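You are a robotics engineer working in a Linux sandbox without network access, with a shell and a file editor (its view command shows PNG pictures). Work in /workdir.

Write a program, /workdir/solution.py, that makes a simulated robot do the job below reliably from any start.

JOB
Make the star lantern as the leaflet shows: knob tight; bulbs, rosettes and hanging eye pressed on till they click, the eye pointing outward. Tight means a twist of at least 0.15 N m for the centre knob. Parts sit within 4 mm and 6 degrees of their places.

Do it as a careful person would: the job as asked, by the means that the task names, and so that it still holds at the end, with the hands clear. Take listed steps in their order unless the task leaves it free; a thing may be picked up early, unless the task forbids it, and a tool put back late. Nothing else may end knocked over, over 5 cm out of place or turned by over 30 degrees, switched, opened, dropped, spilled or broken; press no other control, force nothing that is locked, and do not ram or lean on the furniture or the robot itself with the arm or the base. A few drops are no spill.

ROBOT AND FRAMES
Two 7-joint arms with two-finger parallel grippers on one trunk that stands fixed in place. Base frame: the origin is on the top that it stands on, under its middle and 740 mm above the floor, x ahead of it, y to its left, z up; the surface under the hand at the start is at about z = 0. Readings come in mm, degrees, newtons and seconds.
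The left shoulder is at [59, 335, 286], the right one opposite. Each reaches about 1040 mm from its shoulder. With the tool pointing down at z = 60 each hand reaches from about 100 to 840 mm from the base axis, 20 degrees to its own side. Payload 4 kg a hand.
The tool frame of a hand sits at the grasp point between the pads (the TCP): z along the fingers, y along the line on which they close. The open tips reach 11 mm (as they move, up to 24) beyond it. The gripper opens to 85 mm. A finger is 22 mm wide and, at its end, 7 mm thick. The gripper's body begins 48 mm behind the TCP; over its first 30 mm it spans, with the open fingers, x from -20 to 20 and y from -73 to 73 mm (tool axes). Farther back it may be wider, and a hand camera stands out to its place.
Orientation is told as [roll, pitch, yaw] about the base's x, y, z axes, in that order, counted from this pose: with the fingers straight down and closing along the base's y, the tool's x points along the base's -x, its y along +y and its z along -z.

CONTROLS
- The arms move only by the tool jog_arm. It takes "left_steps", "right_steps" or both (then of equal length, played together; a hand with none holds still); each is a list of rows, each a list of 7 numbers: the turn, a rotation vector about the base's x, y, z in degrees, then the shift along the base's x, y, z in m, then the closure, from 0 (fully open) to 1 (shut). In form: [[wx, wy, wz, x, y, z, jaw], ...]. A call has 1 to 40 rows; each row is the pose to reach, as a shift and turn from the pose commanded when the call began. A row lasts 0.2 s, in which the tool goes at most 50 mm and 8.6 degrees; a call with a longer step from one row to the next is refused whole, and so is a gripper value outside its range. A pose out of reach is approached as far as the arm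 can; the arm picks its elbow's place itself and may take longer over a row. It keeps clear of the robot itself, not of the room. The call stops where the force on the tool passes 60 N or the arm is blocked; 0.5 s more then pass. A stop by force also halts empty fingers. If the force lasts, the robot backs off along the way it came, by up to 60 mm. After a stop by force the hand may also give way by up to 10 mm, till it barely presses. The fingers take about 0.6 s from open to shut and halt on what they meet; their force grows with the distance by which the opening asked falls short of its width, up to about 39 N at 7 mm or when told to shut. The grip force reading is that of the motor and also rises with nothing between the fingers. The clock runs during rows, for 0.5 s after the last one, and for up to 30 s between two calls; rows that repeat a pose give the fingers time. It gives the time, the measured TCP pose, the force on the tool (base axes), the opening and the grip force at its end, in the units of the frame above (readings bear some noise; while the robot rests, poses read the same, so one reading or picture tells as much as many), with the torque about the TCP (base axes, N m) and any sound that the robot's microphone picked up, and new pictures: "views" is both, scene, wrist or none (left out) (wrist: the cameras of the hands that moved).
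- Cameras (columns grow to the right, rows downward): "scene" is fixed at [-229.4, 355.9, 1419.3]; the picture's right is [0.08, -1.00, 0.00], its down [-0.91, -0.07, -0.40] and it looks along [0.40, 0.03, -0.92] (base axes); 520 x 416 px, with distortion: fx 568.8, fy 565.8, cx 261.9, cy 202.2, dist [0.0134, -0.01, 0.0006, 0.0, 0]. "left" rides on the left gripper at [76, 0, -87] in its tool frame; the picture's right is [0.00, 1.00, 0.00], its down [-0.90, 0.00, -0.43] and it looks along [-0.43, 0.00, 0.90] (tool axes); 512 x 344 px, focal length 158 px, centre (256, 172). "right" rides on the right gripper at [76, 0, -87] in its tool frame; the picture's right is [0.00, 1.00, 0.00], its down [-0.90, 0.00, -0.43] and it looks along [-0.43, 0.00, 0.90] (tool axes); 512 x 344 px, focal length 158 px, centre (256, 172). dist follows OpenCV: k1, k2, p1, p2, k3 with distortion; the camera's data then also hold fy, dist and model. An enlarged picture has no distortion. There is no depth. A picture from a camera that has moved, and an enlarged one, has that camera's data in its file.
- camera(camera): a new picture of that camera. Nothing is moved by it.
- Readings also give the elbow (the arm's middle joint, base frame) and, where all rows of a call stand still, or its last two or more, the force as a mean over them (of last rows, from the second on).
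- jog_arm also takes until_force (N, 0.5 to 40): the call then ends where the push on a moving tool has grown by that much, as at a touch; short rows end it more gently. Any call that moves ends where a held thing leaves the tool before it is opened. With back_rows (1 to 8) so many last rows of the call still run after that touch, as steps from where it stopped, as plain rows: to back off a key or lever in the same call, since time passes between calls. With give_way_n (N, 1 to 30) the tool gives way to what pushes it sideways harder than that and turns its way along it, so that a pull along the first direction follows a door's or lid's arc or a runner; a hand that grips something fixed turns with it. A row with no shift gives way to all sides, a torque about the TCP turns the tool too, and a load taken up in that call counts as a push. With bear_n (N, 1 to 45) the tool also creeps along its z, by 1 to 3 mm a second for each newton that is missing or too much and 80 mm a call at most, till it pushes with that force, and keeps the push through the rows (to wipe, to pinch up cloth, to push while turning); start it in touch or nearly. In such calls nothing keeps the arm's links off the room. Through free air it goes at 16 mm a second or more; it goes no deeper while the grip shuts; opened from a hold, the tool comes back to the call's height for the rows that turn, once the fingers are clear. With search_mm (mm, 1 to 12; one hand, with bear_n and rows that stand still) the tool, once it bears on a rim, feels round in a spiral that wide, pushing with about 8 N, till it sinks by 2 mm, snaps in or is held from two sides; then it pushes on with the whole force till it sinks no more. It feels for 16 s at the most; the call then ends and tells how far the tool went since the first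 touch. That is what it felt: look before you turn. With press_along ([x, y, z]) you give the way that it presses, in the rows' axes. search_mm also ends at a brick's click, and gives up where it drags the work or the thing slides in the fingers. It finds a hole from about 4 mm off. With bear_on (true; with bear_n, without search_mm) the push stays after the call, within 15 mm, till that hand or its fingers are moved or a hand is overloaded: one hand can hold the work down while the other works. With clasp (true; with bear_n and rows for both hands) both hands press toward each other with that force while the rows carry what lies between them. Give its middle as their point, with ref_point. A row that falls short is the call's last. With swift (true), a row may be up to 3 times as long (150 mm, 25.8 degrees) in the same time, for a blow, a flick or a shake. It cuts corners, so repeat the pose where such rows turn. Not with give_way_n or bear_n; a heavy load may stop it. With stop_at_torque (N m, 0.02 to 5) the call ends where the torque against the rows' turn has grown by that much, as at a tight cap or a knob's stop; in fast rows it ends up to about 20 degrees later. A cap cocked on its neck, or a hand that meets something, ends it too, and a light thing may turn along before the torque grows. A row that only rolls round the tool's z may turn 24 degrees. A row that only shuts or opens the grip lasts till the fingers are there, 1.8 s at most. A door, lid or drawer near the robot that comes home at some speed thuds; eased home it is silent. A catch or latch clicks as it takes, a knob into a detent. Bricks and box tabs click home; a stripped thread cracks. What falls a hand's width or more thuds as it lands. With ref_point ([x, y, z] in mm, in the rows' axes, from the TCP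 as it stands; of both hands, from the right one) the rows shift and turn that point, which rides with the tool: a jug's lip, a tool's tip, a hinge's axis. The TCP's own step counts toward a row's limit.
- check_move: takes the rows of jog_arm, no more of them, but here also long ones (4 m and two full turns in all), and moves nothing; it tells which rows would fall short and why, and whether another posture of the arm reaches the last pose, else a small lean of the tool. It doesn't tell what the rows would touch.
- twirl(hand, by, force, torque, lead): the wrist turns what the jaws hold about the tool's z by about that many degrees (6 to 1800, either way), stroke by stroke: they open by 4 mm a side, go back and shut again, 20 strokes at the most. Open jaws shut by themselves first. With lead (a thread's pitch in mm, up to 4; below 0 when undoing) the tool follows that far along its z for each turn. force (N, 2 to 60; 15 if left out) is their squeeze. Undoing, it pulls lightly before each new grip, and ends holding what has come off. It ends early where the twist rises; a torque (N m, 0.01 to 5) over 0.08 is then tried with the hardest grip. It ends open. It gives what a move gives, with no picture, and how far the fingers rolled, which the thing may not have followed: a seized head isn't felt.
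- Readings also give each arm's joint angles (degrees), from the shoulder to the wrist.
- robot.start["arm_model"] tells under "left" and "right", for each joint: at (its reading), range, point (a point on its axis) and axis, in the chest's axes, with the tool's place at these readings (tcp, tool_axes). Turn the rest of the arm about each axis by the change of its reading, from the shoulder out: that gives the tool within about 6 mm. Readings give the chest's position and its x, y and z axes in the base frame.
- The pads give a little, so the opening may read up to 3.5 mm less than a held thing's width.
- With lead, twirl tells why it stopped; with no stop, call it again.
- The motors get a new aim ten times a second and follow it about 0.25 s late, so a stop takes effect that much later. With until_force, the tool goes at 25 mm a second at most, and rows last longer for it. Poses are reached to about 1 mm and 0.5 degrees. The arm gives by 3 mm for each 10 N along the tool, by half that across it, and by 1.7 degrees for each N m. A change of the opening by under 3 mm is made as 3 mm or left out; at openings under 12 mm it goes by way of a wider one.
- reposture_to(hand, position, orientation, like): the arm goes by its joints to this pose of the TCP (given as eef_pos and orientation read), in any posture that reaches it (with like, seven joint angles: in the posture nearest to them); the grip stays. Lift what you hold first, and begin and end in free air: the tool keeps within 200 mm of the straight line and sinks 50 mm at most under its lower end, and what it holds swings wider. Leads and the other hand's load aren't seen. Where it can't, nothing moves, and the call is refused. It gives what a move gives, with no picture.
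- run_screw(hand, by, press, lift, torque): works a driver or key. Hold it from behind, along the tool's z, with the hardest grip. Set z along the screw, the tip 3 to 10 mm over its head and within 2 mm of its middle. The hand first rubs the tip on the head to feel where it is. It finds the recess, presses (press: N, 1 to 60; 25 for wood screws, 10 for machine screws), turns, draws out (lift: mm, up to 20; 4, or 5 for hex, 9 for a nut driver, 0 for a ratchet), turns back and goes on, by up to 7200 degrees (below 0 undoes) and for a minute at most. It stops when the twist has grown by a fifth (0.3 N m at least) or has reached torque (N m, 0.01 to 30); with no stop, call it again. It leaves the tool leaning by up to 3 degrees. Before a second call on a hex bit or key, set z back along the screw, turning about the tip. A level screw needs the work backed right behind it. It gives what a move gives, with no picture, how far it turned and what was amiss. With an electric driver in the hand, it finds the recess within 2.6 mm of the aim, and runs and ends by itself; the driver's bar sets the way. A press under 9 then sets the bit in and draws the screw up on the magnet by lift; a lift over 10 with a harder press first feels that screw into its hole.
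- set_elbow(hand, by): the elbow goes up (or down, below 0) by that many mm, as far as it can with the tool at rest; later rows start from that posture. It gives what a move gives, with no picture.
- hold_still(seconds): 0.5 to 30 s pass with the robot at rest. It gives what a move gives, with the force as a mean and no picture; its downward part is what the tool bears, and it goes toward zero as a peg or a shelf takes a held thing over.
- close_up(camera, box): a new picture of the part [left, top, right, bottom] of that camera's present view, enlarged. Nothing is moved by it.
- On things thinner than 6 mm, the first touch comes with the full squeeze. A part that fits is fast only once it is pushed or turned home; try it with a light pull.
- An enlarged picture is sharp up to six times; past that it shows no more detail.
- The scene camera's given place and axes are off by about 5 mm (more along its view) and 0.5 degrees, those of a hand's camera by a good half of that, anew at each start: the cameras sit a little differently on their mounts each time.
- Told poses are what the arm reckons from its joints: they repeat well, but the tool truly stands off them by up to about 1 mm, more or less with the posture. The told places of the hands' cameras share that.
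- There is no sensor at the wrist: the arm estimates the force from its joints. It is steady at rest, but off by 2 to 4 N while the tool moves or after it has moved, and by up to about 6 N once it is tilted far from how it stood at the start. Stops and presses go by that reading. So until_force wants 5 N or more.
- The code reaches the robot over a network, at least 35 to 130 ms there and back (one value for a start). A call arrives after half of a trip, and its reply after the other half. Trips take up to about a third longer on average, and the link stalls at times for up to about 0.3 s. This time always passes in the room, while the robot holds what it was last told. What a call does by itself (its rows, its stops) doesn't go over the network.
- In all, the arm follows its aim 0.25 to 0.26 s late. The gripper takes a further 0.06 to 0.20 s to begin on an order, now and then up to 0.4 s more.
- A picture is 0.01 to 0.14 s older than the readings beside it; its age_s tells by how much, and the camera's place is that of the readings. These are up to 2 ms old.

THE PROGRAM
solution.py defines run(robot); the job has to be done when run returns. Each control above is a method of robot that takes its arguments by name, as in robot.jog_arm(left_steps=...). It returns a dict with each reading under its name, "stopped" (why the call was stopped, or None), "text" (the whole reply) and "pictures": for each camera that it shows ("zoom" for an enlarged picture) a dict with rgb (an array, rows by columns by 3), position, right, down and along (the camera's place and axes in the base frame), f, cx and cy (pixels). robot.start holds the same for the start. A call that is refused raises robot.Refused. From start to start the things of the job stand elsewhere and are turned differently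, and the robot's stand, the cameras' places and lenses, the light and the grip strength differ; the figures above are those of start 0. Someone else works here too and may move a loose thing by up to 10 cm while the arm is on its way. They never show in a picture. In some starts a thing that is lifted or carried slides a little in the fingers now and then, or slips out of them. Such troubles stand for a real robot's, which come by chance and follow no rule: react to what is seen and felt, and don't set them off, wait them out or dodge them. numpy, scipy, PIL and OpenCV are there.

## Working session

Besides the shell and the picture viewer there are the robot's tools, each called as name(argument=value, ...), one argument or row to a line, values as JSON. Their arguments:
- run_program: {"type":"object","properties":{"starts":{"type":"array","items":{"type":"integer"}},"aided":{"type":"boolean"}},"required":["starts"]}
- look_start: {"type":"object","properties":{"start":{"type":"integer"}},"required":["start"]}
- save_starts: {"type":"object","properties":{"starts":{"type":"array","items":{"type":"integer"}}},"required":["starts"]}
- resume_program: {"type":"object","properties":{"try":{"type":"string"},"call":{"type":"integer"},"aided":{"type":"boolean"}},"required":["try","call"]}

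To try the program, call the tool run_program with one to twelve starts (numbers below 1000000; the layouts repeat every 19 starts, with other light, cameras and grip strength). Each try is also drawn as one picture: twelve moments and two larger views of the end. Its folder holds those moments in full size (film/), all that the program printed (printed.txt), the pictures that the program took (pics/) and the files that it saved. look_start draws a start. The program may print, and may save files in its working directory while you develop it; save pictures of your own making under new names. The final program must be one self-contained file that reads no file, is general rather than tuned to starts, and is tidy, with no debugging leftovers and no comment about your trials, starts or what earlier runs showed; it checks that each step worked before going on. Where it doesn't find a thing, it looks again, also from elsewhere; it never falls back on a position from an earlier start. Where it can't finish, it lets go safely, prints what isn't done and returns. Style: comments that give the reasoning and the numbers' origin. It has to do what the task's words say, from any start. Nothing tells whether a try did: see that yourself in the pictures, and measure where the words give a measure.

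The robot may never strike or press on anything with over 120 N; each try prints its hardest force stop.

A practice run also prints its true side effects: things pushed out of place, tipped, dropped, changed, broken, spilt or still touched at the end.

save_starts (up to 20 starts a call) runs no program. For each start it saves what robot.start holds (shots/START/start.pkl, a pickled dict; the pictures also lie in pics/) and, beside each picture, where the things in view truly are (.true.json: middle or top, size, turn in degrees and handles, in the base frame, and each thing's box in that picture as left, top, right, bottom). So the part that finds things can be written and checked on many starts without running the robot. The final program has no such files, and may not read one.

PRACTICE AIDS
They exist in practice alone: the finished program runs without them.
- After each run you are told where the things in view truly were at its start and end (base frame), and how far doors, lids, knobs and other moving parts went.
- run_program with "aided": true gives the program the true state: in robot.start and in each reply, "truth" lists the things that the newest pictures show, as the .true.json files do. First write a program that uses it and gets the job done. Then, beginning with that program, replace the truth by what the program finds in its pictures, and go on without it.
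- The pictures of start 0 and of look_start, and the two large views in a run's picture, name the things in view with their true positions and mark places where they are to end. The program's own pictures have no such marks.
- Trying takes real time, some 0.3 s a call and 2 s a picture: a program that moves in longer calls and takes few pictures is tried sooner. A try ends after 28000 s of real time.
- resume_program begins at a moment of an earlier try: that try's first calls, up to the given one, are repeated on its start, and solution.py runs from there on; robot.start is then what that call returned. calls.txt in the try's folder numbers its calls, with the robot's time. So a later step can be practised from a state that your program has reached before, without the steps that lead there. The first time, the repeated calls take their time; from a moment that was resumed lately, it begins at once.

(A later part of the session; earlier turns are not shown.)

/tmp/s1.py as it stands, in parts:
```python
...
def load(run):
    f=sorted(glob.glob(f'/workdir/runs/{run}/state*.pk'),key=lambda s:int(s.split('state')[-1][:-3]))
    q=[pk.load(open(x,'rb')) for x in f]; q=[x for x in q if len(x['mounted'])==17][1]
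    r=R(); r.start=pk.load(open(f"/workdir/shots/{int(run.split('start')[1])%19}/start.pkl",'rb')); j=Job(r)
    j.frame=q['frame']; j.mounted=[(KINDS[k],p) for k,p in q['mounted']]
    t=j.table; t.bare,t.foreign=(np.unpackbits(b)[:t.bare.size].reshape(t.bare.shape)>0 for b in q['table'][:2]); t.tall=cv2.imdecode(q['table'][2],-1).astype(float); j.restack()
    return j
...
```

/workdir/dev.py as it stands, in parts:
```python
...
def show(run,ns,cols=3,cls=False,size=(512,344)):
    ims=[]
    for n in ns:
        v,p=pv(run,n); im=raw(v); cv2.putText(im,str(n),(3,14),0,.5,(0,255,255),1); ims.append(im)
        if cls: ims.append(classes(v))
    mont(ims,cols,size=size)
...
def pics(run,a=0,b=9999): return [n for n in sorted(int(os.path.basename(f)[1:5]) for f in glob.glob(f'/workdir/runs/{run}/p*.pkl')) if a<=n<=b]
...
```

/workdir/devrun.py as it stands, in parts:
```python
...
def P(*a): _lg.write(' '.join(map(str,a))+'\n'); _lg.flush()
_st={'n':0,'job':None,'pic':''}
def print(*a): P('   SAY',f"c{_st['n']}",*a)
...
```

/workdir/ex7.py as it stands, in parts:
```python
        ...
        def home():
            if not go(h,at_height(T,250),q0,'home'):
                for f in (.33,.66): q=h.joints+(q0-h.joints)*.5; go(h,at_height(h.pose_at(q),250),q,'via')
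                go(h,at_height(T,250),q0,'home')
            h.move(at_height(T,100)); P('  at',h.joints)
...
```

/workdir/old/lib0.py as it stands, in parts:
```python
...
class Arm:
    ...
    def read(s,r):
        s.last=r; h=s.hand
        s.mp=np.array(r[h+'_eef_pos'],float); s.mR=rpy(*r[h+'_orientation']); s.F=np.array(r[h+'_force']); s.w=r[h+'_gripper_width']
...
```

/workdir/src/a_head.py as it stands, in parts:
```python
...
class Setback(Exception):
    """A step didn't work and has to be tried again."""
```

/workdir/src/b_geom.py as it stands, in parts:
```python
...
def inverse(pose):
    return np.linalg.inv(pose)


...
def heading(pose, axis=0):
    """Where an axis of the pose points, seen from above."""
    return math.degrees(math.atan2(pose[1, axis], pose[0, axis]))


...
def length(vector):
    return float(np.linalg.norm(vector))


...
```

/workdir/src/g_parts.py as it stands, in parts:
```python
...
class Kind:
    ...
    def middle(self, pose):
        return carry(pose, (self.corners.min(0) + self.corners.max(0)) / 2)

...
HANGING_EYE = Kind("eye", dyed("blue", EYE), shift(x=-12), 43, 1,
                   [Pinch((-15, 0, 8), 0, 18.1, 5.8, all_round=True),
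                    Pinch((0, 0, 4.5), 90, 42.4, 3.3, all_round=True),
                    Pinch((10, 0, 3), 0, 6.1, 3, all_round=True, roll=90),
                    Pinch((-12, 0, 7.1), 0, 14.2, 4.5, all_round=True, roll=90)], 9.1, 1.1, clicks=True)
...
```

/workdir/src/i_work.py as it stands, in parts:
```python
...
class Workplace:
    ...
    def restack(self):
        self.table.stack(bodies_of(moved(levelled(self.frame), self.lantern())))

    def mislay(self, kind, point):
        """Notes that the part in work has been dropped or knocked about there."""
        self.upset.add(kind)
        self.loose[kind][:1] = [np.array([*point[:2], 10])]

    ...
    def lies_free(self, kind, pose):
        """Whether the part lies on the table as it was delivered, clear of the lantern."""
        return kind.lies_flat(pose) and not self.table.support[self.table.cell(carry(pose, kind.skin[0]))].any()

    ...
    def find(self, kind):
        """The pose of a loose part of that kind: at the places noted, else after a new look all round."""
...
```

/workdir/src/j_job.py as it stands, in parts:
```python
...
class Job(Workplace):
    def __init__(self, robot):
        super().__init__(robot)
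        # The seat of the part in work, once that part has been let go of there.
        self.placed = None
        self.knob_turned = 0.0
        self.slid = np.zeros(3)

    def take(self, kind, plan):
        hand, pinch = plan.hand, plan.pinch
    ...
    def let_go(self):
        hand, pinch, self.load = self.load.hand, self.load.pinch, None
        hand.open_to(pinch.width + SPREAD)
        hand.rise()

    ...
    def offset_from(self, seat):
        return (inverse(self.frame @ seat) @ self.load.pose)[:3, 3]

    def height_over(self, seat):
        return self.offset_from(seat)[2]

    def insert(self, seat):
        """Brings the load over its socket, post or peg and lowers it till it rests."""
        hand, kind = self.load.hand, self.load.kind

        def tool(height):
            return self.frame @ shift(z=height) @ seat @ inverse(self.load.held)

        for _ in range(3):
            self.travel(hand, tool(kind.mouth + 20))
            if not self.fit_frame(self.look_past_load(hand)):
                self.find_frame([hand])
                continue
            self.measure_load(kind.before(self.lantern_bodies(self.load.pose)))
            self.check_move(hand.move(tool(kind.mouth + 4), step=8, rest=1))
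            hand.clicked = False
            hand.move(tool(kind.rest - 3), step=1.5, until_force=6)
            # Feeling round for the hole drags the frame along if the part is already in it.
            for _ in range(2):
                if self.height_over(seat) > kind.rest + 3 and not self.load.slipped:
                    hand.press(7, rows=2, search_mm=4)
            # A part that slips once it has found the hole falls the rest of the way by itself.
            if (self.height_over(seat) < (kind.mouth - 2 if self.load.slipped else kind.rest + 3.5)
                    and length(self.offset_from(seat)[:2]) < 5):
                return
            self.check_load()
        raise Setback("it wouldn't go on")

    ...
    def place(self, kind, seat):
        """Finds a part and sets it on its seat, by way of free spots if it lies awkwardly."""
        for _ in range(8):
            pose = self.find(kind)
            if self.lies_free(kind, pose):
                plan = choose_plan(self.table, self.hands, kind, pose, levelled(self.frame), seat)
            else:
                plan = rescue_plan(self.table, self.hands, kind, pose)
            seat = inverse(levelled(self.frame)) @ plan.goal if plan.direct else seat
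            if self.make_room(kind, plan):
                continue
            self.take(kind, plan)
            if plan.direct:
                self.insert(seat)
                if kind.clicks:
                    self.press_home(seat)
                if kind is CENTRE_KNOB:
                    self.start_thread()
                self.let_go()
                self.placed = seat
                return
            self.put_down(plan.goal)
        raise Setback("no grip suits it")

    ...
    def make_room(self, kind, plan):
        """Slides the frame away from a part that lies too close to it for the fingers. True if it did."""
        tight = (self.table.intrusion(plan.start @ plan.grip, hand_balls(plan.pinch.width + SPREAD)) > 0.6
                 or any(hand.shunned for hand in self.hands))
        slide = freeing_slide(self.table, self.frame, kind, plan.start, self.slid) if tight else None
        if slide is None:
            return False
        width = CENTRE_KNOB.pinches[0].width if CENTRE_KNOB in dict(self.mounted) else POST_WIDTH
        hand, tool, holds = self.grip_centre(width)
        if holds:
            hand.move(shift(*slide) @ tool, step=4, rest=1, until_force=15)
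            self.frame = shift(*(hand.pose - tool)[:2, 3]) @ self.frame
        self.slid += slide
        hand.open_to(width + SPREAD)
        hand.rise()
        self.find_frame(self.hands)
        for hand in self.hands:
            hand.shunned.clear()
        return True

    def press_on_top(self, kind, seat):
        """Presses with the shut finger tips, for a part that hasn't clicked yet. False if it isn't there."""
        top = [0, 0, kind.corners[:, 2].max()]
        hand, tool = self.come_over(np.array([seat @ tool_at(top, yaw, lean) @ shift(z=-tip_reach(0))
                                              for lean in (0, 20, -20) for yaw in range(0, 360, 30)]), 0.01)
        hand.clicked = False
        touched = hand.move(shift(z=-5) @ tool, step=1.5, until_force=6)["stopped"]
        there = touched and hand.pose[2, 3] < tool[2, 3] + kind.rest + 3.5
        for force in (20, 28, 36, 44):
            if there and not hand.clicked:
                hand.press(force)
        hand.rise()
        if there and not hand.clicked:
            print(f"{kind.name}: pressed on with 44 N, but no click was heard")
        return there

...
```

```bash
cd /workdir && cat src/g_parts.py
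```

```text
# ---------------------------------------------------------------------------------------------
# The parts, and finding them in a picture
# ---------------------------------------------------------------------------------------------

@dataclass
class Pinch:
    point: tuple  # what the pads close on, from a level pose under the middle of the lying part
    yaw: float    # 0 to close across the part, 90 along it
    width: float  # of the part there
    depth: float  # how far the pads may reach below the point
    behind: bool = False  # the part is wider further along, so the tool mustn't lean over it
    all_round: bool = False  # the fingers can come from below as well, when the part has fallen over
    roll: float = 0  # 90 to close on its top and bottom, when it stands on its edge


@dataclass(eq=False)
class Kind:
    name: str
    shape: list        # in its colours
    lying: np.ndarray  # its pose on the table, from a level pose under its middle
    size: float        # across, on the table
    turns: int         # in how many ways it is the same, turned about its own z
    pinches: list      # it is set in with the first; the others get it out of a tight place
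    mouth: float       # how high over its seat it first meets socket, post or peg
    rest: float        # how high over its seat it rests before it is pressed or screwed home
    lean: float = 36   # how far the tool may lean while it is set in
    clicks: bool = False  # it is a push fit
    gilt: bool = False    # its border and its handle have the frame's colour
    rights: float = 65    # from up to this tilt it falls back on its base
    rests: tuple = ()     # the tilts at which a round part can lie; the last but one is on its shoulder

    @property
    def upright(self):
        return self.lying[2, 2] > 0.5

    @property
    def solid(self):
        """The shape as seen against the bare table; only a bulb's two ends need their colours."""
        return dyed("solid", bodies_of(self.shape)) if self.upright else self.shape

    @property
    def looks(self):
        return [self.shape[0], ("wood", self.shape[1][1])] if self.gilt else self.shape

    @cached_property
    def corners(self):
        return np.vstack(bodies_of(self.shape))

    @cached_property
    def skin(self):
        return skin_of(self.looks)

    def before(self, background):
        """The shape as seen before these bodies: a gilt border shows only where the table is behind it."""
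        return dyed(None, background) + self.solid if self.gilt else self.shape

    def middle(self, pose):
        return carry(pose, (self.corners.min(0) + self.corners.max(0)) / 2)

    def tilt(self, pose):
        """How far the pose is from the way in which the part normally lies."""
        return abs(math.degrees(math.acos(np.clip(pose[2, 2], -1, 1)) - math.acos(self.lying[2, 2])))

    def lies_flat(self, pose):
        tops = [[corners[:, 2].max() for corners in bodies_of(moved(at, self.shape))] for at in (pose, self.lying)]
        return self.tilt(pose) < 20 and np.abs(np.diff(tops, axis=0)).max() < 5

    def laid_flat(self, pose):
        flat = turn(z=heading(pose @ inverse(self.lying))) @ self.lying
        return shift(*(self.middle(pose) - self.middle(flat))[:2]) @ flat

    def variants(self, pose):
        return np.array([pose @ turn(z=360 * k / self.turns) for k in range(self.turns)])

    def jaws(self, pinch):
        """The pinch as a pose in the part's frame, with the closing line along y."""
        return inverse(self.lying) @ shift(*pinch.point) @ turn(z=pinch.yaw) @ turn(x=pinch.roll)

    def grips(self, pinch, fallen=False):
        """Tool poses in the part's frame. A leaning pad dips a corner, which is put at the pinch's depth."""
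        pads = []
        for lean in (0, 20, -20, 35, -35) if self.upright else (0, 20, -20, 35, -35, 55):
            sine, cosine = abs(math.sin(math.radians(lean))), math.cos(math.radians(lean))
            from_side = min(11.0, 0.7 * pinch.depth / max(sine, 1e-6))
            pads.append((lean, math.copysign(11 - from_side, lean), (pinch.depth - from_side * sine) / cosine))
        if fallen and pinch.all_round:
            pads += [(lean, 0, 4.5) for lean in range(45, 316, 15)]
        grips = [tool_at((0, 0, 0), yaw, lean) @ shift(aside, 0, from_tip - tip_reach(pinch.width))
                 for lean, aside, from_tip in pads for yaw in (0, 180)]
        return self.jaws(pinch) @ np.array([grip for grip in grips if not pinch.behind or grip[0, 2] > -0.1])


def star_point(colour):
    """It is taken across its handle, along it, or by the plate's side corners."""
    pinches = [Pinch((6, 0, 16), 0, 12, 5.5), Pinch((16.6, 0, 16), 90, 38.2, 5.5),
               Pinch((-32.7, 0, 5), 0, 69.4, 3.8, all_round=True)]
    return Kind(colour + " point", dyed(colour, POINT), shift(x=-21), 136, 1, pinches, 12.9, 0, gilt=True)


YELLOW_POINT, RED_POINT, GREEN_POINT = (star_point(colour) for colour in ("yellow", "red", "green"))
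# A bulb lies on its side and has to stand: the tool leans one way to take it, the other to set it in.
BULB = Kind("bulb", dyed("green", STEM) + dyed("white", GLASS), shift(-5, 0, 8.5) @ turn(y=90), 37, 24,
            [Pinch((8.5, 0, 8.5), 0, 16.9, 7), Pinch((-18, 0, 7.5), 0, 7.7, 6, behind=True),
             Pinch((0, 0, 8), 90, 36.2, 6.5)], 13.0, 1.2, lean=56, clicks=True)
CENTRE_FLOWER = Kind("flower", dyed("pink", FLOWER), shift(), 75, 10,
                     [Pinch((0, 0, 9.5), 0, 37, 4.2), Pinch((0, 0, 3), 0, 73, 1.8, all_round=True)], 23.0, 0)
# The knob is set on with an upright tool, which can turn it straight away.
CENTRE_KNOB = Kind("knob", dyed("gold", KNOB), shift(), 27, 24,
                   [Pinch((0, 0, 7), 0, 26.9, 4.5, all_round=True)], 10.0, 7.2, lean=1,
                   rights=40, rests=(0, 90, 112, 180))
WHITE_ROSETTE = Kind("rosette", dyed("white", ROSETTE), shift(), 39, 24,
                     [Pinch((0, 0, 8), 0, 38, 5.7, all_round=True)], 9.1, 1.1, clicks=True,
                     rights=50, rests=(0, 87, 132, 180))
HANGING_EYE = Kind("eye", dyed("blue", EYE), shift(x=-12), 43, 1,
                   [Pinch((-15, 0, 8), 0, 18.1, 5.8, all_round=True),
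                    Pinch((0, 0, 4.5), 90, 42.4, 3.3, all_round=True),
                    Pinch((10, 0, 3), 0, 6.1, 3, all_round=True, roll=90),
                    Pinch((-12, 0, 7.1), 0, 14.2, 4.5, all_round=True, roll=90)], 9.1, 1.1, clicks=True)

# The leaflet's steps: each part with its seat on the frame. The flower shows a notch to the yellow point.
STEPS = [(kind, turn(z=angle) @ shift(60.8, 0, 7.9)) for kind, angle in
         [(YELLOW_POINT, 0), (RED_POINT, 72), (RED_POINT, -72), (GREEN_POINT, 144), (GREEN_POINT, -144)]]
STEPS += [(BULB, turn(z=angle) @ shift(60.8, 0, 20.8)) for angle in (0, 72, -72, 144, -144)]
STEPS += [(CENTRE_FLOWER, turn(z=18) @ shift(z=16.7)), (CENTRE_KNOB, shift(z=30))]
STEPS += [(WHITE_ROSETTE, turn(z=angle) @ shift(148, 0, 7.9)) for angle in (36, -36, 108, -108, 180)]
STEPS += [(HANGING_EYE, shift(167.2, 0, 7.7))]
KINDS = list(dict.fromkeys(kind for kind, _ in STEPS))


def locate(view, kind, point, radius):
    """The part's pose near that point of the table, whichever way it is turned, and the match's score."""
    headings = np.arange(0, 360 / kind.turns if kind.upright else 360, 15)
    return match(view, kind.solid, [flat_pose(*point[:2], yaw) @ kind.lying for yaw in headings], radius)


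class FallenPart:
    """A part that may lie any way up and on anything, seen from several sides round a point."""

    def __init__(self, views, kind, point, lantern, table):
        self.views, self.kind, self.point, self.table = views, kind, point, table
        self.centred = shift(*-kind.middle(np.eye(4)))
        width = max(np.ptp(kind.corners[:, 1]), 27)
        self.evidence = [{colour: view.evidence(lantern, colour, width, point) for colour in dict(kind.looks)}
                         for view in views]
        self.screens = [np.zeros(view.size, np.uint8) for view in views]
        for (view, screen), corners in itertools.product(zip(views, self.screens), low_first(bodies_of(lantern))):
            view.paint(screen, corners, int(corners[:, 2].max()))

    def rest(self, turns, middles):
        """For many poses: the points of the part's skin, its gap to what is below, and if that is bare table."""
        points = carry(self.centred, self.kind.skin[0]) @ np.swapaxes(turns, 1, 2) + middles[:, None]
        below = self.table.support[self.table.cell(points)]
        return points, (points[..., 2] - below).min(1), ~below.any(1)

    def judge(self, turns, middles):
        """For many poses: the sum of the evidence that the part covers, the area covered, and a doubt.

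        Evidence and area are 1 for an average silhouette. The doubt is 1 for a part that floats or
        is sunk in something, and 1 more for a round part that would roll over.
        """
        _, normals, colours = self.kind.skin
        points, gaps, on_table = self.rest(turns, middles)
        total = area = 0
        for view, evidence, screen in zip(self.views, self.evidence, self.screens):
            pixels, found = view.project(points), np.zeros(points.shape[:2])
            for colour, image in evidence.items():
                found[:, colours == colour] = sample(image, pixels[:, colours == colour])
            # Something higher on the lantern may hide it.
            found = np.where(sample(screen, pixels) > points[..., 2] + 3, np.maximum(found, 0), found)
            facing = np.maximum(np.einsum("nj,njk->nk", unit(view.eye[:3, 3] - middles), turns) @ normals.T, 0)
            facing *= 4 / len(self.views)
            total, area = total + (found * facing).mean(1), area + facing.mean(1)
        doubt = np.clip((np.abs(gaps) - 1) / 6, 0, 1)
        if self.kind.rests:
            tilts = np.degrees(np.arccos(np.clip(turns[:, 2, 2], -1, 1)))
            doubt += on_table * np.clip((np.abs(tilts[:, None] - self.kind.rests).min(1) - 2) / 12, 0, 1)
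        return total, area, doubt

    def search(self, count=6000, brood=40):
        """The pose that covers the most evidence: the best of many random ones, improved in ever smaller steps."""
        def scores(turns, middles):
            total, _, doubt = self.judge(turns, middles)
            return total - 0.2 * doubt

        chance = np.random.default_rng(0)
        turns = Rotation.from_quat(chance.normal(size=(count, 4))).as_matrix()
        # Half of them lie nearly flat.
        wobbles = Rotation.from_rotvec(chance.normal(0, 10, (count, 3)), degrees=True).as_matrix()
        turns[::2] = (wobbles @ spin(2, chance.uniform(0, 2 * np.pi, count)) @ self.kind.lying[:3, :3])[::2]
        middles = self.point + chance.normal(0, 5 + self.kind.size / 10, (count, 3))
        middles[:, 2] -= self.rest(turns, middles)[1]
        best = np.argsort(-scores(turns, middles))
        for stage, size in enumerate(np.geomspace(1, 0.1, 16)):
            parents = np.repeat(best[:max(6, int(80 * 0.82 ** stage))], brood)
            steps = chance.normal(0, size, (len(parents), 6)) * chance.uniform(0.2, 1, (len(parents), 1))
            steps[::brood] = 0
            twists = Rotation.from_rotvec(steps[:, 3:] * 400 / self.kind.size ** 0.7, degrees=True).as_matrix()
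            turns, middles = twists @ turns[parents], middles[parents] + 5 * steps[:, :3]
            found = scores(turns, middles).reshape(-1, brood)
            best = (found.argmax(1) + brood * np.arange(len(found)))[np.argsort(-found.max(1))]
        pose = shift(*middles[best[0]])
        pose[:3, :3] = turns[best[0]]
        return pose @ self.centred

    def refine(self, guess, spread, reaches):
        """The pose near the guess that fits the edges best, and its merit, which is 1.7 at the most."""
        pivot = shift(*self.kind.middle(guess))
        after = inverse(pivot) @ guess
        # Each posture puts its camera off by a millimetre or so, hence two more numbers for each view.
        x, share = fit_outlines(
            self.views, self.kind.solid,
            lambda x: [shift(*x[6 + 2 * k:8 + 2 * k]) @ view.inward @ pivot @ nudge(x) @ after
                       for k, view in enumerate(self.views)],
            [spread] * 3 + [3.7 * spread] * 3 + [1, 1] * len(self.views), reaches)
        pose = pivot @ nudge(x) @ after
        total, area, doubt = np.ravel(self.judge(pose[None, :3, :3], self.kind.middle(pose)[None]))
        # Outlines hardly tell a flat part's top from its bottom, but it mostly lands upright.
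        merit = share + 0.7 * total / area - 0.1 * doubt - self.kind.tilt(pose) / 3500 * (not self.kind.rests)
        return pose, merit if total > 0.2 * area else 0.0

    def measure(self, seat):
        """Its pose and the merit. The search finds the place; how it is turned there shows best at its edges."""
        kind, found = self.kind, self.search()
        pivot = shift(*kind.middle(found))

        def cover(guess):
            return sum(match(view, kind.solid, [guess], 4)[1] for view in self.views)

        guesses = [found @ inverse(self.centred) @ turn(y=180) @ self.centred]
        for tilt in (0, 30, 60, 90, 115, 135, 180):
            yaws = range(0, 360, 20) if tilt % 180 or kind.turns == 1 else [0]
            rolls = range(0, 360, 90) if tilt % 180 and kind.turns == 1 else [0]
            guesses += sorted((pivot @ turn(z=yaw) @ turn(y=tilt) @ turn(z=roll) @ self.centred
                               for yaw in yaws for roll in rolls), key=cover)[-2:]
        fits = [self.refine(guess, 4, (7, 5, 3, 2, 1.2)) for guess in guesses] + [self.refine(found, 0.3, (2, 1.2))]
        if length(kind.middle(seat) - kind.middle(found)) < 25:
            # A part that has dropped on to its seat rightly seems to be sunk in it.
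            pose, merit = self.refine(seat, 0.3, (2, 1.2))
            fits.append((pose, merit + 0.1))
        return max(fits, key=lambda fit: fit[1])


def sightings(view, kind):
    """The middles and scores of the picture's patches that have the part's size, shape and colour."""
    lying = moved(kind.lying, kind.shape)
    places = []
    # Gloss breaks up a patch of colour, and a solid patch merges with a neighbour's: try both sorts.
    for colour in dict.fromkeys(colour for colour, _ in [*dyed("solid", [None]), *lying]):
        bodies = [corners for own, corners in lying if colour in (own, "solid")]
        patches = ndimage.binary_closing(view.masks[colour] & (view.blind == 0)).astype(np.uint8)
        _, labels, stats, middles = cv2.connectedComponentsWithStats(patches)
        for label in np.flatnonzero(stats[1:, cv2.CC_STAT_AREA] >= 8) + 1:
            point = view.at_height(middles[label], 8)
            if length(point[:2] - view.eye[:2, 3]) > 1.5 * view.eye[2, 3]:
                continue
            due = view.silhouette(corners + [*point[:2], 0] for corners in bodies).sum()
            if (0.2 * due < stats[label, cv2.CC_STAT_AREA] < 1.6 * due
                    and any(view.masks[own][labels == label].any() for own in dict(lying))
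                    and all(length(point - other) > kind.size / 4 for other in places)):
                places.append(point)
    found = []
    for point in places:
        pose, score = locate(view, kind, point, kind.size / 2.5)
        inside = view.silhouette(bodies_of(moved(pose, kind.shape))) > 0
        # Holes, gilt and gloss leave about half of a part's face in its colour.
        if score > 0.25 and view.masks[kind.shape[-1][0]][inside].sum() > 0.3 * inside.sum():
            found.append((kind.middle(pose), score))
    return found
```

```bash
cd /workdir && ./p <<'E'
r='029_start167'
print(pics(r,374,424))
show(r,[376,385,393,407,412,421],3)
E
cat ex10.py; cat mk.sh; wc -l drop.py z*.py src/z* 2>/dev/null
```

```text
[375, 376, 384, 385, 389, 393, 407, 412, 421, 422]

import random as _rn
_m1=Job.mount
def _mount2(s,kind,seat):
    g=_st.setdefault('rng',_rn.Random(int(abs(s.frame[0,3]*1e4))))
    if kind is CENTRE_FLOWER:
        e=_st.setdefault('e',g.choice((-1,1))*g.uniform(3,18)); _m1(s,kind,seat@turn(z=e)); P('X inject',round(e,1))
        s.mounted[-1]=(kind,s.mounted[-1][1]@turn(z=-e)); s.restack()
    else: _m1(s,kind,seat)
Job.mount=_mount2
_t1=Job.start_thread
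def _thread(s):
    if 'once' not in _st:
        _st['once']=1
        if _st['rng'].random()<.4: raise Setback('injected tip')
    _t1(s)
Job.start_thread=_thread
def _screw(s,kind):
    hand=s.go_over(s.frame[:3,3],260,s.hands); r=s.robot.camera(camera=hand.side); tr=r['truth']; tr=tr['things'] if isinstance(tr,dict) else tr
    P('X truth',heading(s.frame),[(t['name'],round(t['yaw'],1),round(t['centre'][2],1)) for t in tr if any(k in t['name'] for k in('flower','knob','yellow'))])
    raise SystemExit
Job.screw_tight=_screw
#!/bin/bash
# mk.sh : library + dev helpers -> solution.py ; mk.sh final : library alone
cd /workdir
if [ "$1" = final ]; then cat src/[a-y]*.py > solution.py; else cat src/[a-y]*.py devrun.py $1 > solution.py; fi
python3 -m py_compile solution.py
  47 drop.py
  47 total
```

View /workdir/v/t.png

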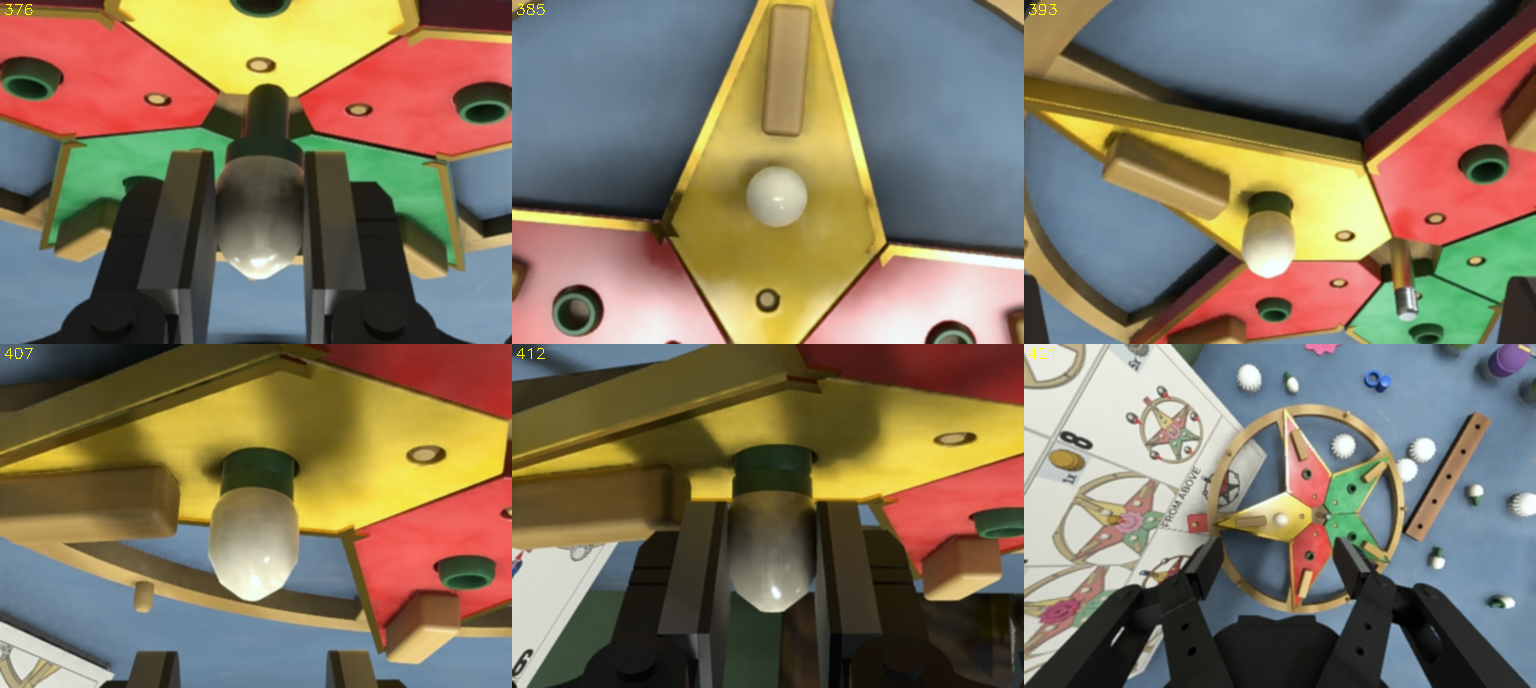

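```bash
cd /workdir && mkdir -p old/src_v8 && cp src/*.py old/src_v8/ && python3 - <<'E'
import re
def sub(f,a,b):
    s=open(f).read(); assert s.count(a)==1,(f,a,s.count(a)); open(f,'w').write(s.replace(a,b))
J='src/j_job.py'
sub(J,'''        self.placed = None
        self.knob_turned = 0.0
''','''        self.placed = None
        # Whether that part, as it lies now, has been tried on its seat and found not to be on it.
        self.unseated = False
        self.knob_turned = 0.0
''')
sub(J,'''            # A part that slips once it has found the hole falls the rest of the way by itself.
            if (self.height_over(seat) < (kind.mouth - 2 if self.load.slipped else kind.rest + 3.5)
                    and length(self.offset_from(seat)[:2]) < 5):
                return
''','''            # A part that slips once it has found the hole falls the rest of the way by itself, and
            # the shutting fingers may even squeeze it home.
            sunk = self.height_over(seat) < (kind.mouth - 2 if self.load.slipped else kind.rest + 3.5)
            if hand.clicked or sunk and length(self.offset_from(seat)[:2]) < 5:
                return
''')
sub(J,'''            pose = self.find(kind)
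            if self.lies_free(kind, pose):
''','''            pose = self.find(kind)
            # A push fit that has dropped on to its seat may be fast there, and would lift the frame along.
            if kind.clicks and not self.unseated and kind.is_at(pose, self.frame @ seat):
                self.placed = seat
                return
            if self.lies_free(kind, pose):
''')
sub(J,'''            self.take(kind, plan)
            if plan.direct:
''','''            self.take(kind, plan)
            self.unseated = False
            if plan.direct:
''')
sub(J,'''        hand.clicked = False
        touched =''','''        touched =''')
sub(J,'''        self.placed = None
        if not there:
''','''        self.placed, self.unseated = None, not there
        if not there:
''')
sub(J,'''        for hand in self.hands:
            hand.shunned.clear()
        self.restack()
''','''        for hand in self.hands:
            hand.shunned.clear()
            hand.clicked = False
        self.restack()
''')
sub('src/g_parts.py','''    def laid_flat(self, pose):
''','''    def is_at(self, pose, due):
        """Whether it is at that pose, as far as the measure of a fallen part tells: within 4 mm and 15 degrees."""
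        off = inverse(due) @ pose
        return (length(self.middle(pose) - self.middle(due)) < 4 and off[2, 2] > math.cos(math.radians(15))
                and abs(heading(off)) < (4 if self.turns == 1 else 181))

    def laid_flat(self, pose):
''')
import glob
for f in sorted(glob.glob('src/*.py')):
    s=open(f).read(); t=s.strip('\n')+'\n'+('' if 'j_job' in f else '\n\n')
    if s!=t: print(f,repr(s[:20]),repr(s[-30:])); open(f,'w').write(t)
E
cat src/a_head.py; grep -n "def heading" -A4 src/b_geom.py; cat devrun.py | cut -c1-260; cat drop.py | cut -c1-220
```

```text
src/d_view.py '\n# -----------------' '    return best, best_score\n\n\n'
src/e_hand.py '\n# -----------------' '[*hidden, *self.fingers()])\n\n\n'
"""Builds the star lantern.

The leaflet's order: the yellow point on the spoke with the red tab, the red points beside it, the
green points, five bulbs, the flower, the knob, five rosettes, the hanging eye.

The hand cameras map the table. Each part is then looked at from close by, taken with a grip that
the arm can also hold at the part's seat, measured in the fingers, and set in by feel. What is
moved, slides or falls on the way is sought anew and tried again.
"""
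import contextlib
import itertools
import math
from dataclasses import dataclass
from functools import cached_property

import cv2
import numpy as np
from scipy import ndimage
from scipy.spatial import ConvexHull
from scipy.spatial.transform import Rotation


class Setback(Exception):
    """A step didn't work and has to be tried again."""


35:def heading(pose, axis=0):
36-    """Where an axis of the pose points, seen from above."""
37-    return math.degrees(math.atan2(pose[1, axis], pose[0, axis]))
38-
39-


# ---- dev only ----
import pickle as _pk, time as _tm
_lg=open('log.txt','w')
np.set_printoptions(precision=1,suppress=True,linewidth=200)
def P(*a): _lg.write(' '.join(map(str,a))+'\n'); _lg.flush()
_st={'n':0,'job':None,'pic':''}
def print(*a): P('   SAY',f"c{_st['n']}",*a)
class Spy:
    def __init__(s,r): s.r=r; s.start=r.start; s.Refused=r.Refused; s.last=r.start
    def __getattr__(s,name):
        f=getattr(s.r,name)
        def g(**k):
            try: out=f(**k)
            except s.Refused as e: P('   REFUSED',name,k.get('hand'),np.round(k.get('position',0)),np.round(k.get('like',0)),str(e)[:100]); raise
            _st['n']+=1
            for c,p in (out.get('pictures') or {}).items():
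                nm=_st['pic']=f"p{_st['n']:04d}"; j=_st['job']
                q={a:b for a,b in p.items()}; q['rgb']=cv2.imencode('.png',p['rgb'])[1]
                q['reply']={a:b for a,b in s.last.items() if a not in('pictures','truth','arm_model')}; q['side']=k['camera']; q['truth']=out.get('truth')
                if j and j.load and q['truth']:
                    m=j.load.kind.middle(j.load.pose); tr=q['truth']['things'] if isinstance(q['truth'],dict) else q['truth']
                    t=min(tr,key=lambda t:length(t['centre']-m),default=None)
                    if t and length(t['centre']-m)<30: _st['tr']=f" true {t['centre']-m}"
                if j:
                    h=j.hands[k['camera']=='right']; q.update(mount=h.mount,gains=h.gains,frame=j.frame,mounted=[(a.name,b) for a,b in j.mounted],load=j.load and (j.load.kind.name,j.load.held))
                _pk.dump(q,open(nm+'.pkl','wb'))
            if name=='check_move' and 'fall short' in out['text']: P('   short:',out['text'][:230])
            if 'left_eef_pos' in out:
                _st['elb']=min(_st.get('elb',999),out['left_elbow'][2],out['right_elbow'][2])
                s.last=out; sd=k.get('hand') or ('left' if 'left_steps' in k else 'right')
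                opt={a:b for a,b in k.items() if not a.endswith('_steps') and a not in('press_along','hand','position','orientation','like')}
                ex=[l for l in out['text'].split('\n') if l and not l.startswith(('time_s','left_','right_','chest ','stopped')) and 'joints allow' not in l]
                if name=='reposture_to': ex.append('REPOS')
                if name=='reposture_to' and np.abs(np.array(out[sd+'_joint angles'])-k['like']).max()>40: ex.append(f"like {np.round(k['like'])} got {np.round(out[sd+'_joint angles'])}")
                if (opt or out['stopped'] or ex) and not (opt=={'until_force':8} and not out['stopped'] and not ex):
                    j=_st['job']; h=''
                    if j and j.load and _st.get('seat') is not None:
                        j.load.hand.note(out); h=(inverse(j.frame@_st['seat'])@j.load.pose)[:3,3]
                    P(f"   c{_st['n']} t{out['time_s']:.0f}",name[:5],opt,h,'F',out[sd+'_force'],'Mz',out[sd+'_moment'][2],'w',out[sd+'_gripper_width'],out[sd+'_finger_force'],(out['stopped'] or '')[:130].replace('stopped in ','').replace('the force on the too
            return out
        return g
def six(a,b):
    d=inverse(a)@b; return np.r_[d[:3,3],rotation_vector(d)]
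import inspect as _in
_fp=fit_pose
def fit_pose(view,shape,guess,pivot,spread,reaches):
    p,s=_fp(view,shape,guess,pivot,spread,reaches); d=inverse(pivot)@p@inverse(guess)@pivot
    if _in.stack()[1].function=='fit': _st['share']=max(s,_st.get('share',0) if _st.get('sp')==_st['pic'] else 0); _st['sp']=_st['pic']; return p,s
    P('  ',_st['pic'],_in.stack()[1].function,f'{s:.2f}',np.r_[d[:3,3],rotation_vector(d)],_st.pop('tr','')); return p,s
_ff=Workplace.fit_frame
def _fit_frame(s,view):
    a=levelled(s.frame); ok=_ff(s,view); P('  ',_st['pic'],'fit_frame',ok,f"{_st['share']:.2f}",six(a,s.frame),_st.pop('tr','')); return ok
Workplace.fit_frame=_fit_frame
_fa=FallenPart.measure
def _measure(s,seat):
    p,m=_fa(s,seat); kind=s.kind; P('  ',_st['pic'],'ANYWAY',f'{m:.2f}',s.point,kind.middle(p),f'tilt {kind.tilt(p):.0f} head {heading(p):.0f} low {carry(p,kind.corners)[:,2].min():.1f}'); return p,m
FallenPart.measure=_measure
_rp=rescue_plan
def rescue_plan(table,hands,kind,pose):
    p=_rp(table,hands,kind,pose); h=p.hand; b=hand_balls(p.pinch.width+SPREAD)
    f=lambda T:f'lean {lean_of(T):.0f} str {h.strain(T):.2f} intr {table.intrusion(T,b):.2f}'
    P(f'   plan {p.cost:.2f}',h.side,f'RESCUE{kind.pinches.index(p.pinch)} {p.goal[:2,3]} tilt {kind.tilt(p.goal):.0f}','|',f(p.start@p.grip),'|',f(p.goal@p.grip)); return p
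_re=Workplace.reach
def _reach(s,hand,goal,opening=None):
    t=s.robot.last['time_s']; ok=_re(s,hand,goal,opening); q=hand.postures(goal)[0]; dev=np.abs(q-hand.joints).max(1).min()
    if not ok or dev>45: P('   reach',ok,hand.side,goal[:3,3].round(),f'lean {lean_of(goal):.0f} dev {dev:.0f}',hand.joints.round())
    return ok
Workplace.reach=_reach
_wo=way_over
def way_over(table,hand,goal,joints,balls):
    w=_wo(table,hand,goal,joints,balls); i=table.intrusion(w,balls).max()
    if i>.6 or (_st['job'].load and w[:,2,3].max()>150): P(f"   way c{_st['n']} z {w[:,2,3].max():.0f} intr {i:.2f} str {hand.strain(w).max():.2f}",hand.aim[:3,3].round(),goal[:3,3].round())
    return w
_fo=fit_outlines
def fit_outlines(views,*a):
    x,s=_fo(views,*a)
    if len(views)>3: P('   calib',len(views),f'{s:.2f}',np.round(x,2).tolist())
    return x,s
_lo=locate
def locate(view,kind,point,radius):
    p,s=_lo(view,kind,point,radius)
    if _in.stack()[1].function!='sightings': P('  ',_st['pic'],'locate',point[:2],f'{s:.2f}',kind.middle(p)[:2])
    return p,s
_cp=choose_plan
def choose_plan(table,hands,kind,pose,frame,seat):
    p=_cp(table,hands,kind,pose,frame,seat); h=p.hand; b=hand_balls(p.pinch.width+SPREAD)
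    f=lambda T:f'lean {lean_of(T):.0f} str {h.strain(T):.2f} intr {table.intrusion(T,b):.2f}'
    P(f'   plan {p.cost:.2f}',h.side,'direct' if p.direct else f'RELAY{kind.pinches.index(p.pinch)} {p.goal[:2,3]}','|',f(p.start@p.grip),'|',f(p.goal@p.grip)); return p
_fs=freeing_slide
def freeing_slide(table,frame,kind,pose,slid):
    s=_fs(table,frame,kind,pose,slid)
    if s is not None: P('   slide?',s,'part',carry(inverse(frame),kind.middle(pose)))
    return s
_gc=Job.grip_centre
def _grip_centre(s,w,**k):
    o=_gc(s,w,**k); P('   CENTRE',w,o[0].side,o[2],o[0].width); return o
Job.grip_centre=_grip_centre
_mo=Job.mount
def _mount(s,kind,seat):
    if _st['n']>_st.get('cap',2600): raise SystemExit
    _st['seat']=None; P(f"== {len(s.mounted)} {kind.name} c{_st['n']} t{s.robot.last['time_s']:.0f} frame",s.frame[:2,3],f'{heading(s.frame):.1f}')
    _pk.dump(dict(frame=s.frame,mounted=[(KINDS.index(k),q) for k,q in s.mounted],loose=[s.loose[k] for k in KINDS],hands=[(h.mount,h.gains,h.parked,h.jaw,h.aim) for h in s.hands],table=(np.packbits(s.table.bare),np.packbits(s.table.foreign),cv2.imencode('.png
    return _mo(s,kind,seat)
Job.mount=_mount
_ins=Job.insert
def _insert(s,seat): _st['seat']=seat; return _ins(s,seat)
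Job.insert=_insert
_run=run
def run(robot):
    import os
    global Job
    spy=Spy(robot); J=Job
    if 'arm_model' not in robot.start:
        d,n=open('/workdir/resume.txt').read().split(); now=robot.start
        spy.start=_pk.load(open(f"/workdir/shots/{int(d.split('start')[1])%19}/start.pkl",'rb')); spy.last=now; _st['n']=int(n)
        q=_pk.load(open(f'/workdir/runs/{d}/state{n}.pk','rb')); j=J(spy); _st['job']=j
        j.frame=q['frame']; j.mounted=[(KINDS[k],p) for k,p in q['mounted']]; j.loose=dict(zip(KINDS,q['loose']))
        for h,v in zip(j.hands,q['hands']): h.note(now); h.mount,h.gains,h.parked,h.jaw,h.aim=v
        t=j.table; t.bare,t.foreign=(np.unpackbits(b)[:t.bare.size].reshape(t.bare.shape)>0 for b in q['table'][:2]); t.tall=cv2.imdecode(q['table'][2],-1).astype(float); j.restack()
        j.prepare=lambda:None
    else:
        j=J(spy); _st['job']=j
    Job=lambda r:j
    try: _run(spy)
    except SystemExit: pass
    finally: P('END',len(j.mounted),f"c{_st['n']} t{spy.last['time_s']:.0f}",'frame',j.frame[:2,3],f'{heading(j.frame):.1f}','cpu',round(_tm.process_time()),'elbow',_st.get('elb'))

# ---- dev only: fault injection ----
import random as _rn
_st['cap']=2800
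_tk0=Job.take
def _take(s,kind,plan):
    _st['drop']=None; _tk0(s,kind,plan); i=len(s.mounted)
    if 'rng' not in _st: _st['rng']=_rn.Random(int(abs(s.frame[0,3]*1e4)))
    g=_st['rng']; again=_st.get('dropped')==i
    p=0.1 if again else PD.get(kind.name,PD['point'])
    if plan.direct and g.random()<p:
        _st['drop']=(carry(plan.goal,[0,0,kind.mouth+20]),g.uniform(3,30) if g.random()<.4 else g.uniform(30,200))
PD=dict(point=.25,bulb=.35,flower=.7,knob=.8,rosette=.3,eye=.7)
Job.take=_take
_pl0=Hand.play
def _play(h,poses,**o):
    j=_st['job']; d=_st.get('drop')
    if d and j.load and j.load.hand is h and not o:
        for i,p in enumerate(poses):
            if length((p@j.load.held)[:3,3]-d[0])<d[1]:
                _st['drop']=None; _st['dropped']=len(j.mounted)
                if i:
                    r=_pl0(h,poses[:i])
                    if r['stopped']: return r
                h.set_opening(h.width+9); _pl0(h,[p,p]); P('   DROP',j.load.kind.name,carry(inverse(j.frame),j.load.kind.middle(j.load.pose)))
                h.jaw=1.0; r=_pl0(h,[h.aim]*3); h.resync(); return dict(r,stopped='left the tool')
    return _pl0(h,poses,**o)
Hand.play=_play
class _Over(Exception): pass
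_fd0=Job.find
def _find(s,kind):
    if _st['n']-_st['n0']>(330+300*(kind is CENTRE_KNOB)): raise _Over
    return _fd0(s,kind)
Job.find=_find
_ps0=Job.persist
def _persist(s,what,step,*a):
    _st['n0']=_st['n']
    try: ok=_ps0(s,what,step,*a)
    except _Over: ok=False
    if len(a)==2:
        if _st.get('dropped')==len(s.mounted)-ok or not ok: P('   RESULT',what,'ok' if ok else 'GAVEUP',_st['n']-_st['n0'])
        if not ok:
            s.mounted.append(a); s.placed=None; s.restack()
            for h in s.hands: h.shunned.clear()
        return True
    return ok
Job.persist=_persist
```

```bash
cd /workdir && python3 - <<'E'
f='src/g_parts.py'; s=open(f).read()
s=s.replace("and abs(heading(off)) < (4 if self.turns == 1 else 181))","and (self.turns > 1 or abs(heading(off)) < 4))"); open(f,'w').write(s)
E
cat > ex11.py <<'E'

import random as _rn
_ph=Job.press_home
def _press_home(s,seat):
    g=_st.setdefault('rng',_rn.Random(int(abs(s.frame[0,3]*1e4)))); kind=s.load.kind; i=len(s.mounted); u=g.random()
    if _st.get('inj')==i or (u>.6 and kind is not HANGING_EYE): return _ph(s,seat)
    _st['inj']=i; clicked=g.random()<.5
    if clicked: _ph(s,seat)
    P('X inject',kind.name,'clicked' if clicked else 'resting',s.load.hand.clicked)
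    mid=kind.middle(s.load.pose); s.let_go(); s.mislay(kind,mid)
    for h in s.hands: h.clicked=False
    raise Setback('injected loss')
Job.press_home=_press_home
_ia=Kind.is_at
def _is_at(k,pose,due):
    r=_ia(k,pose,due); d=k.middle(pose)-k.middle(due); off=inverse(due)@pose
    if length(d)<30: P('X is_at',r,d,'tilt',round(math.degrees(math.acos(min(1,off[2,2])))),'head',round(heading(off)))
    return r
Kind.is_at=_is_at
E
./mk.sh ex11.py
```

```text
(no output)
```

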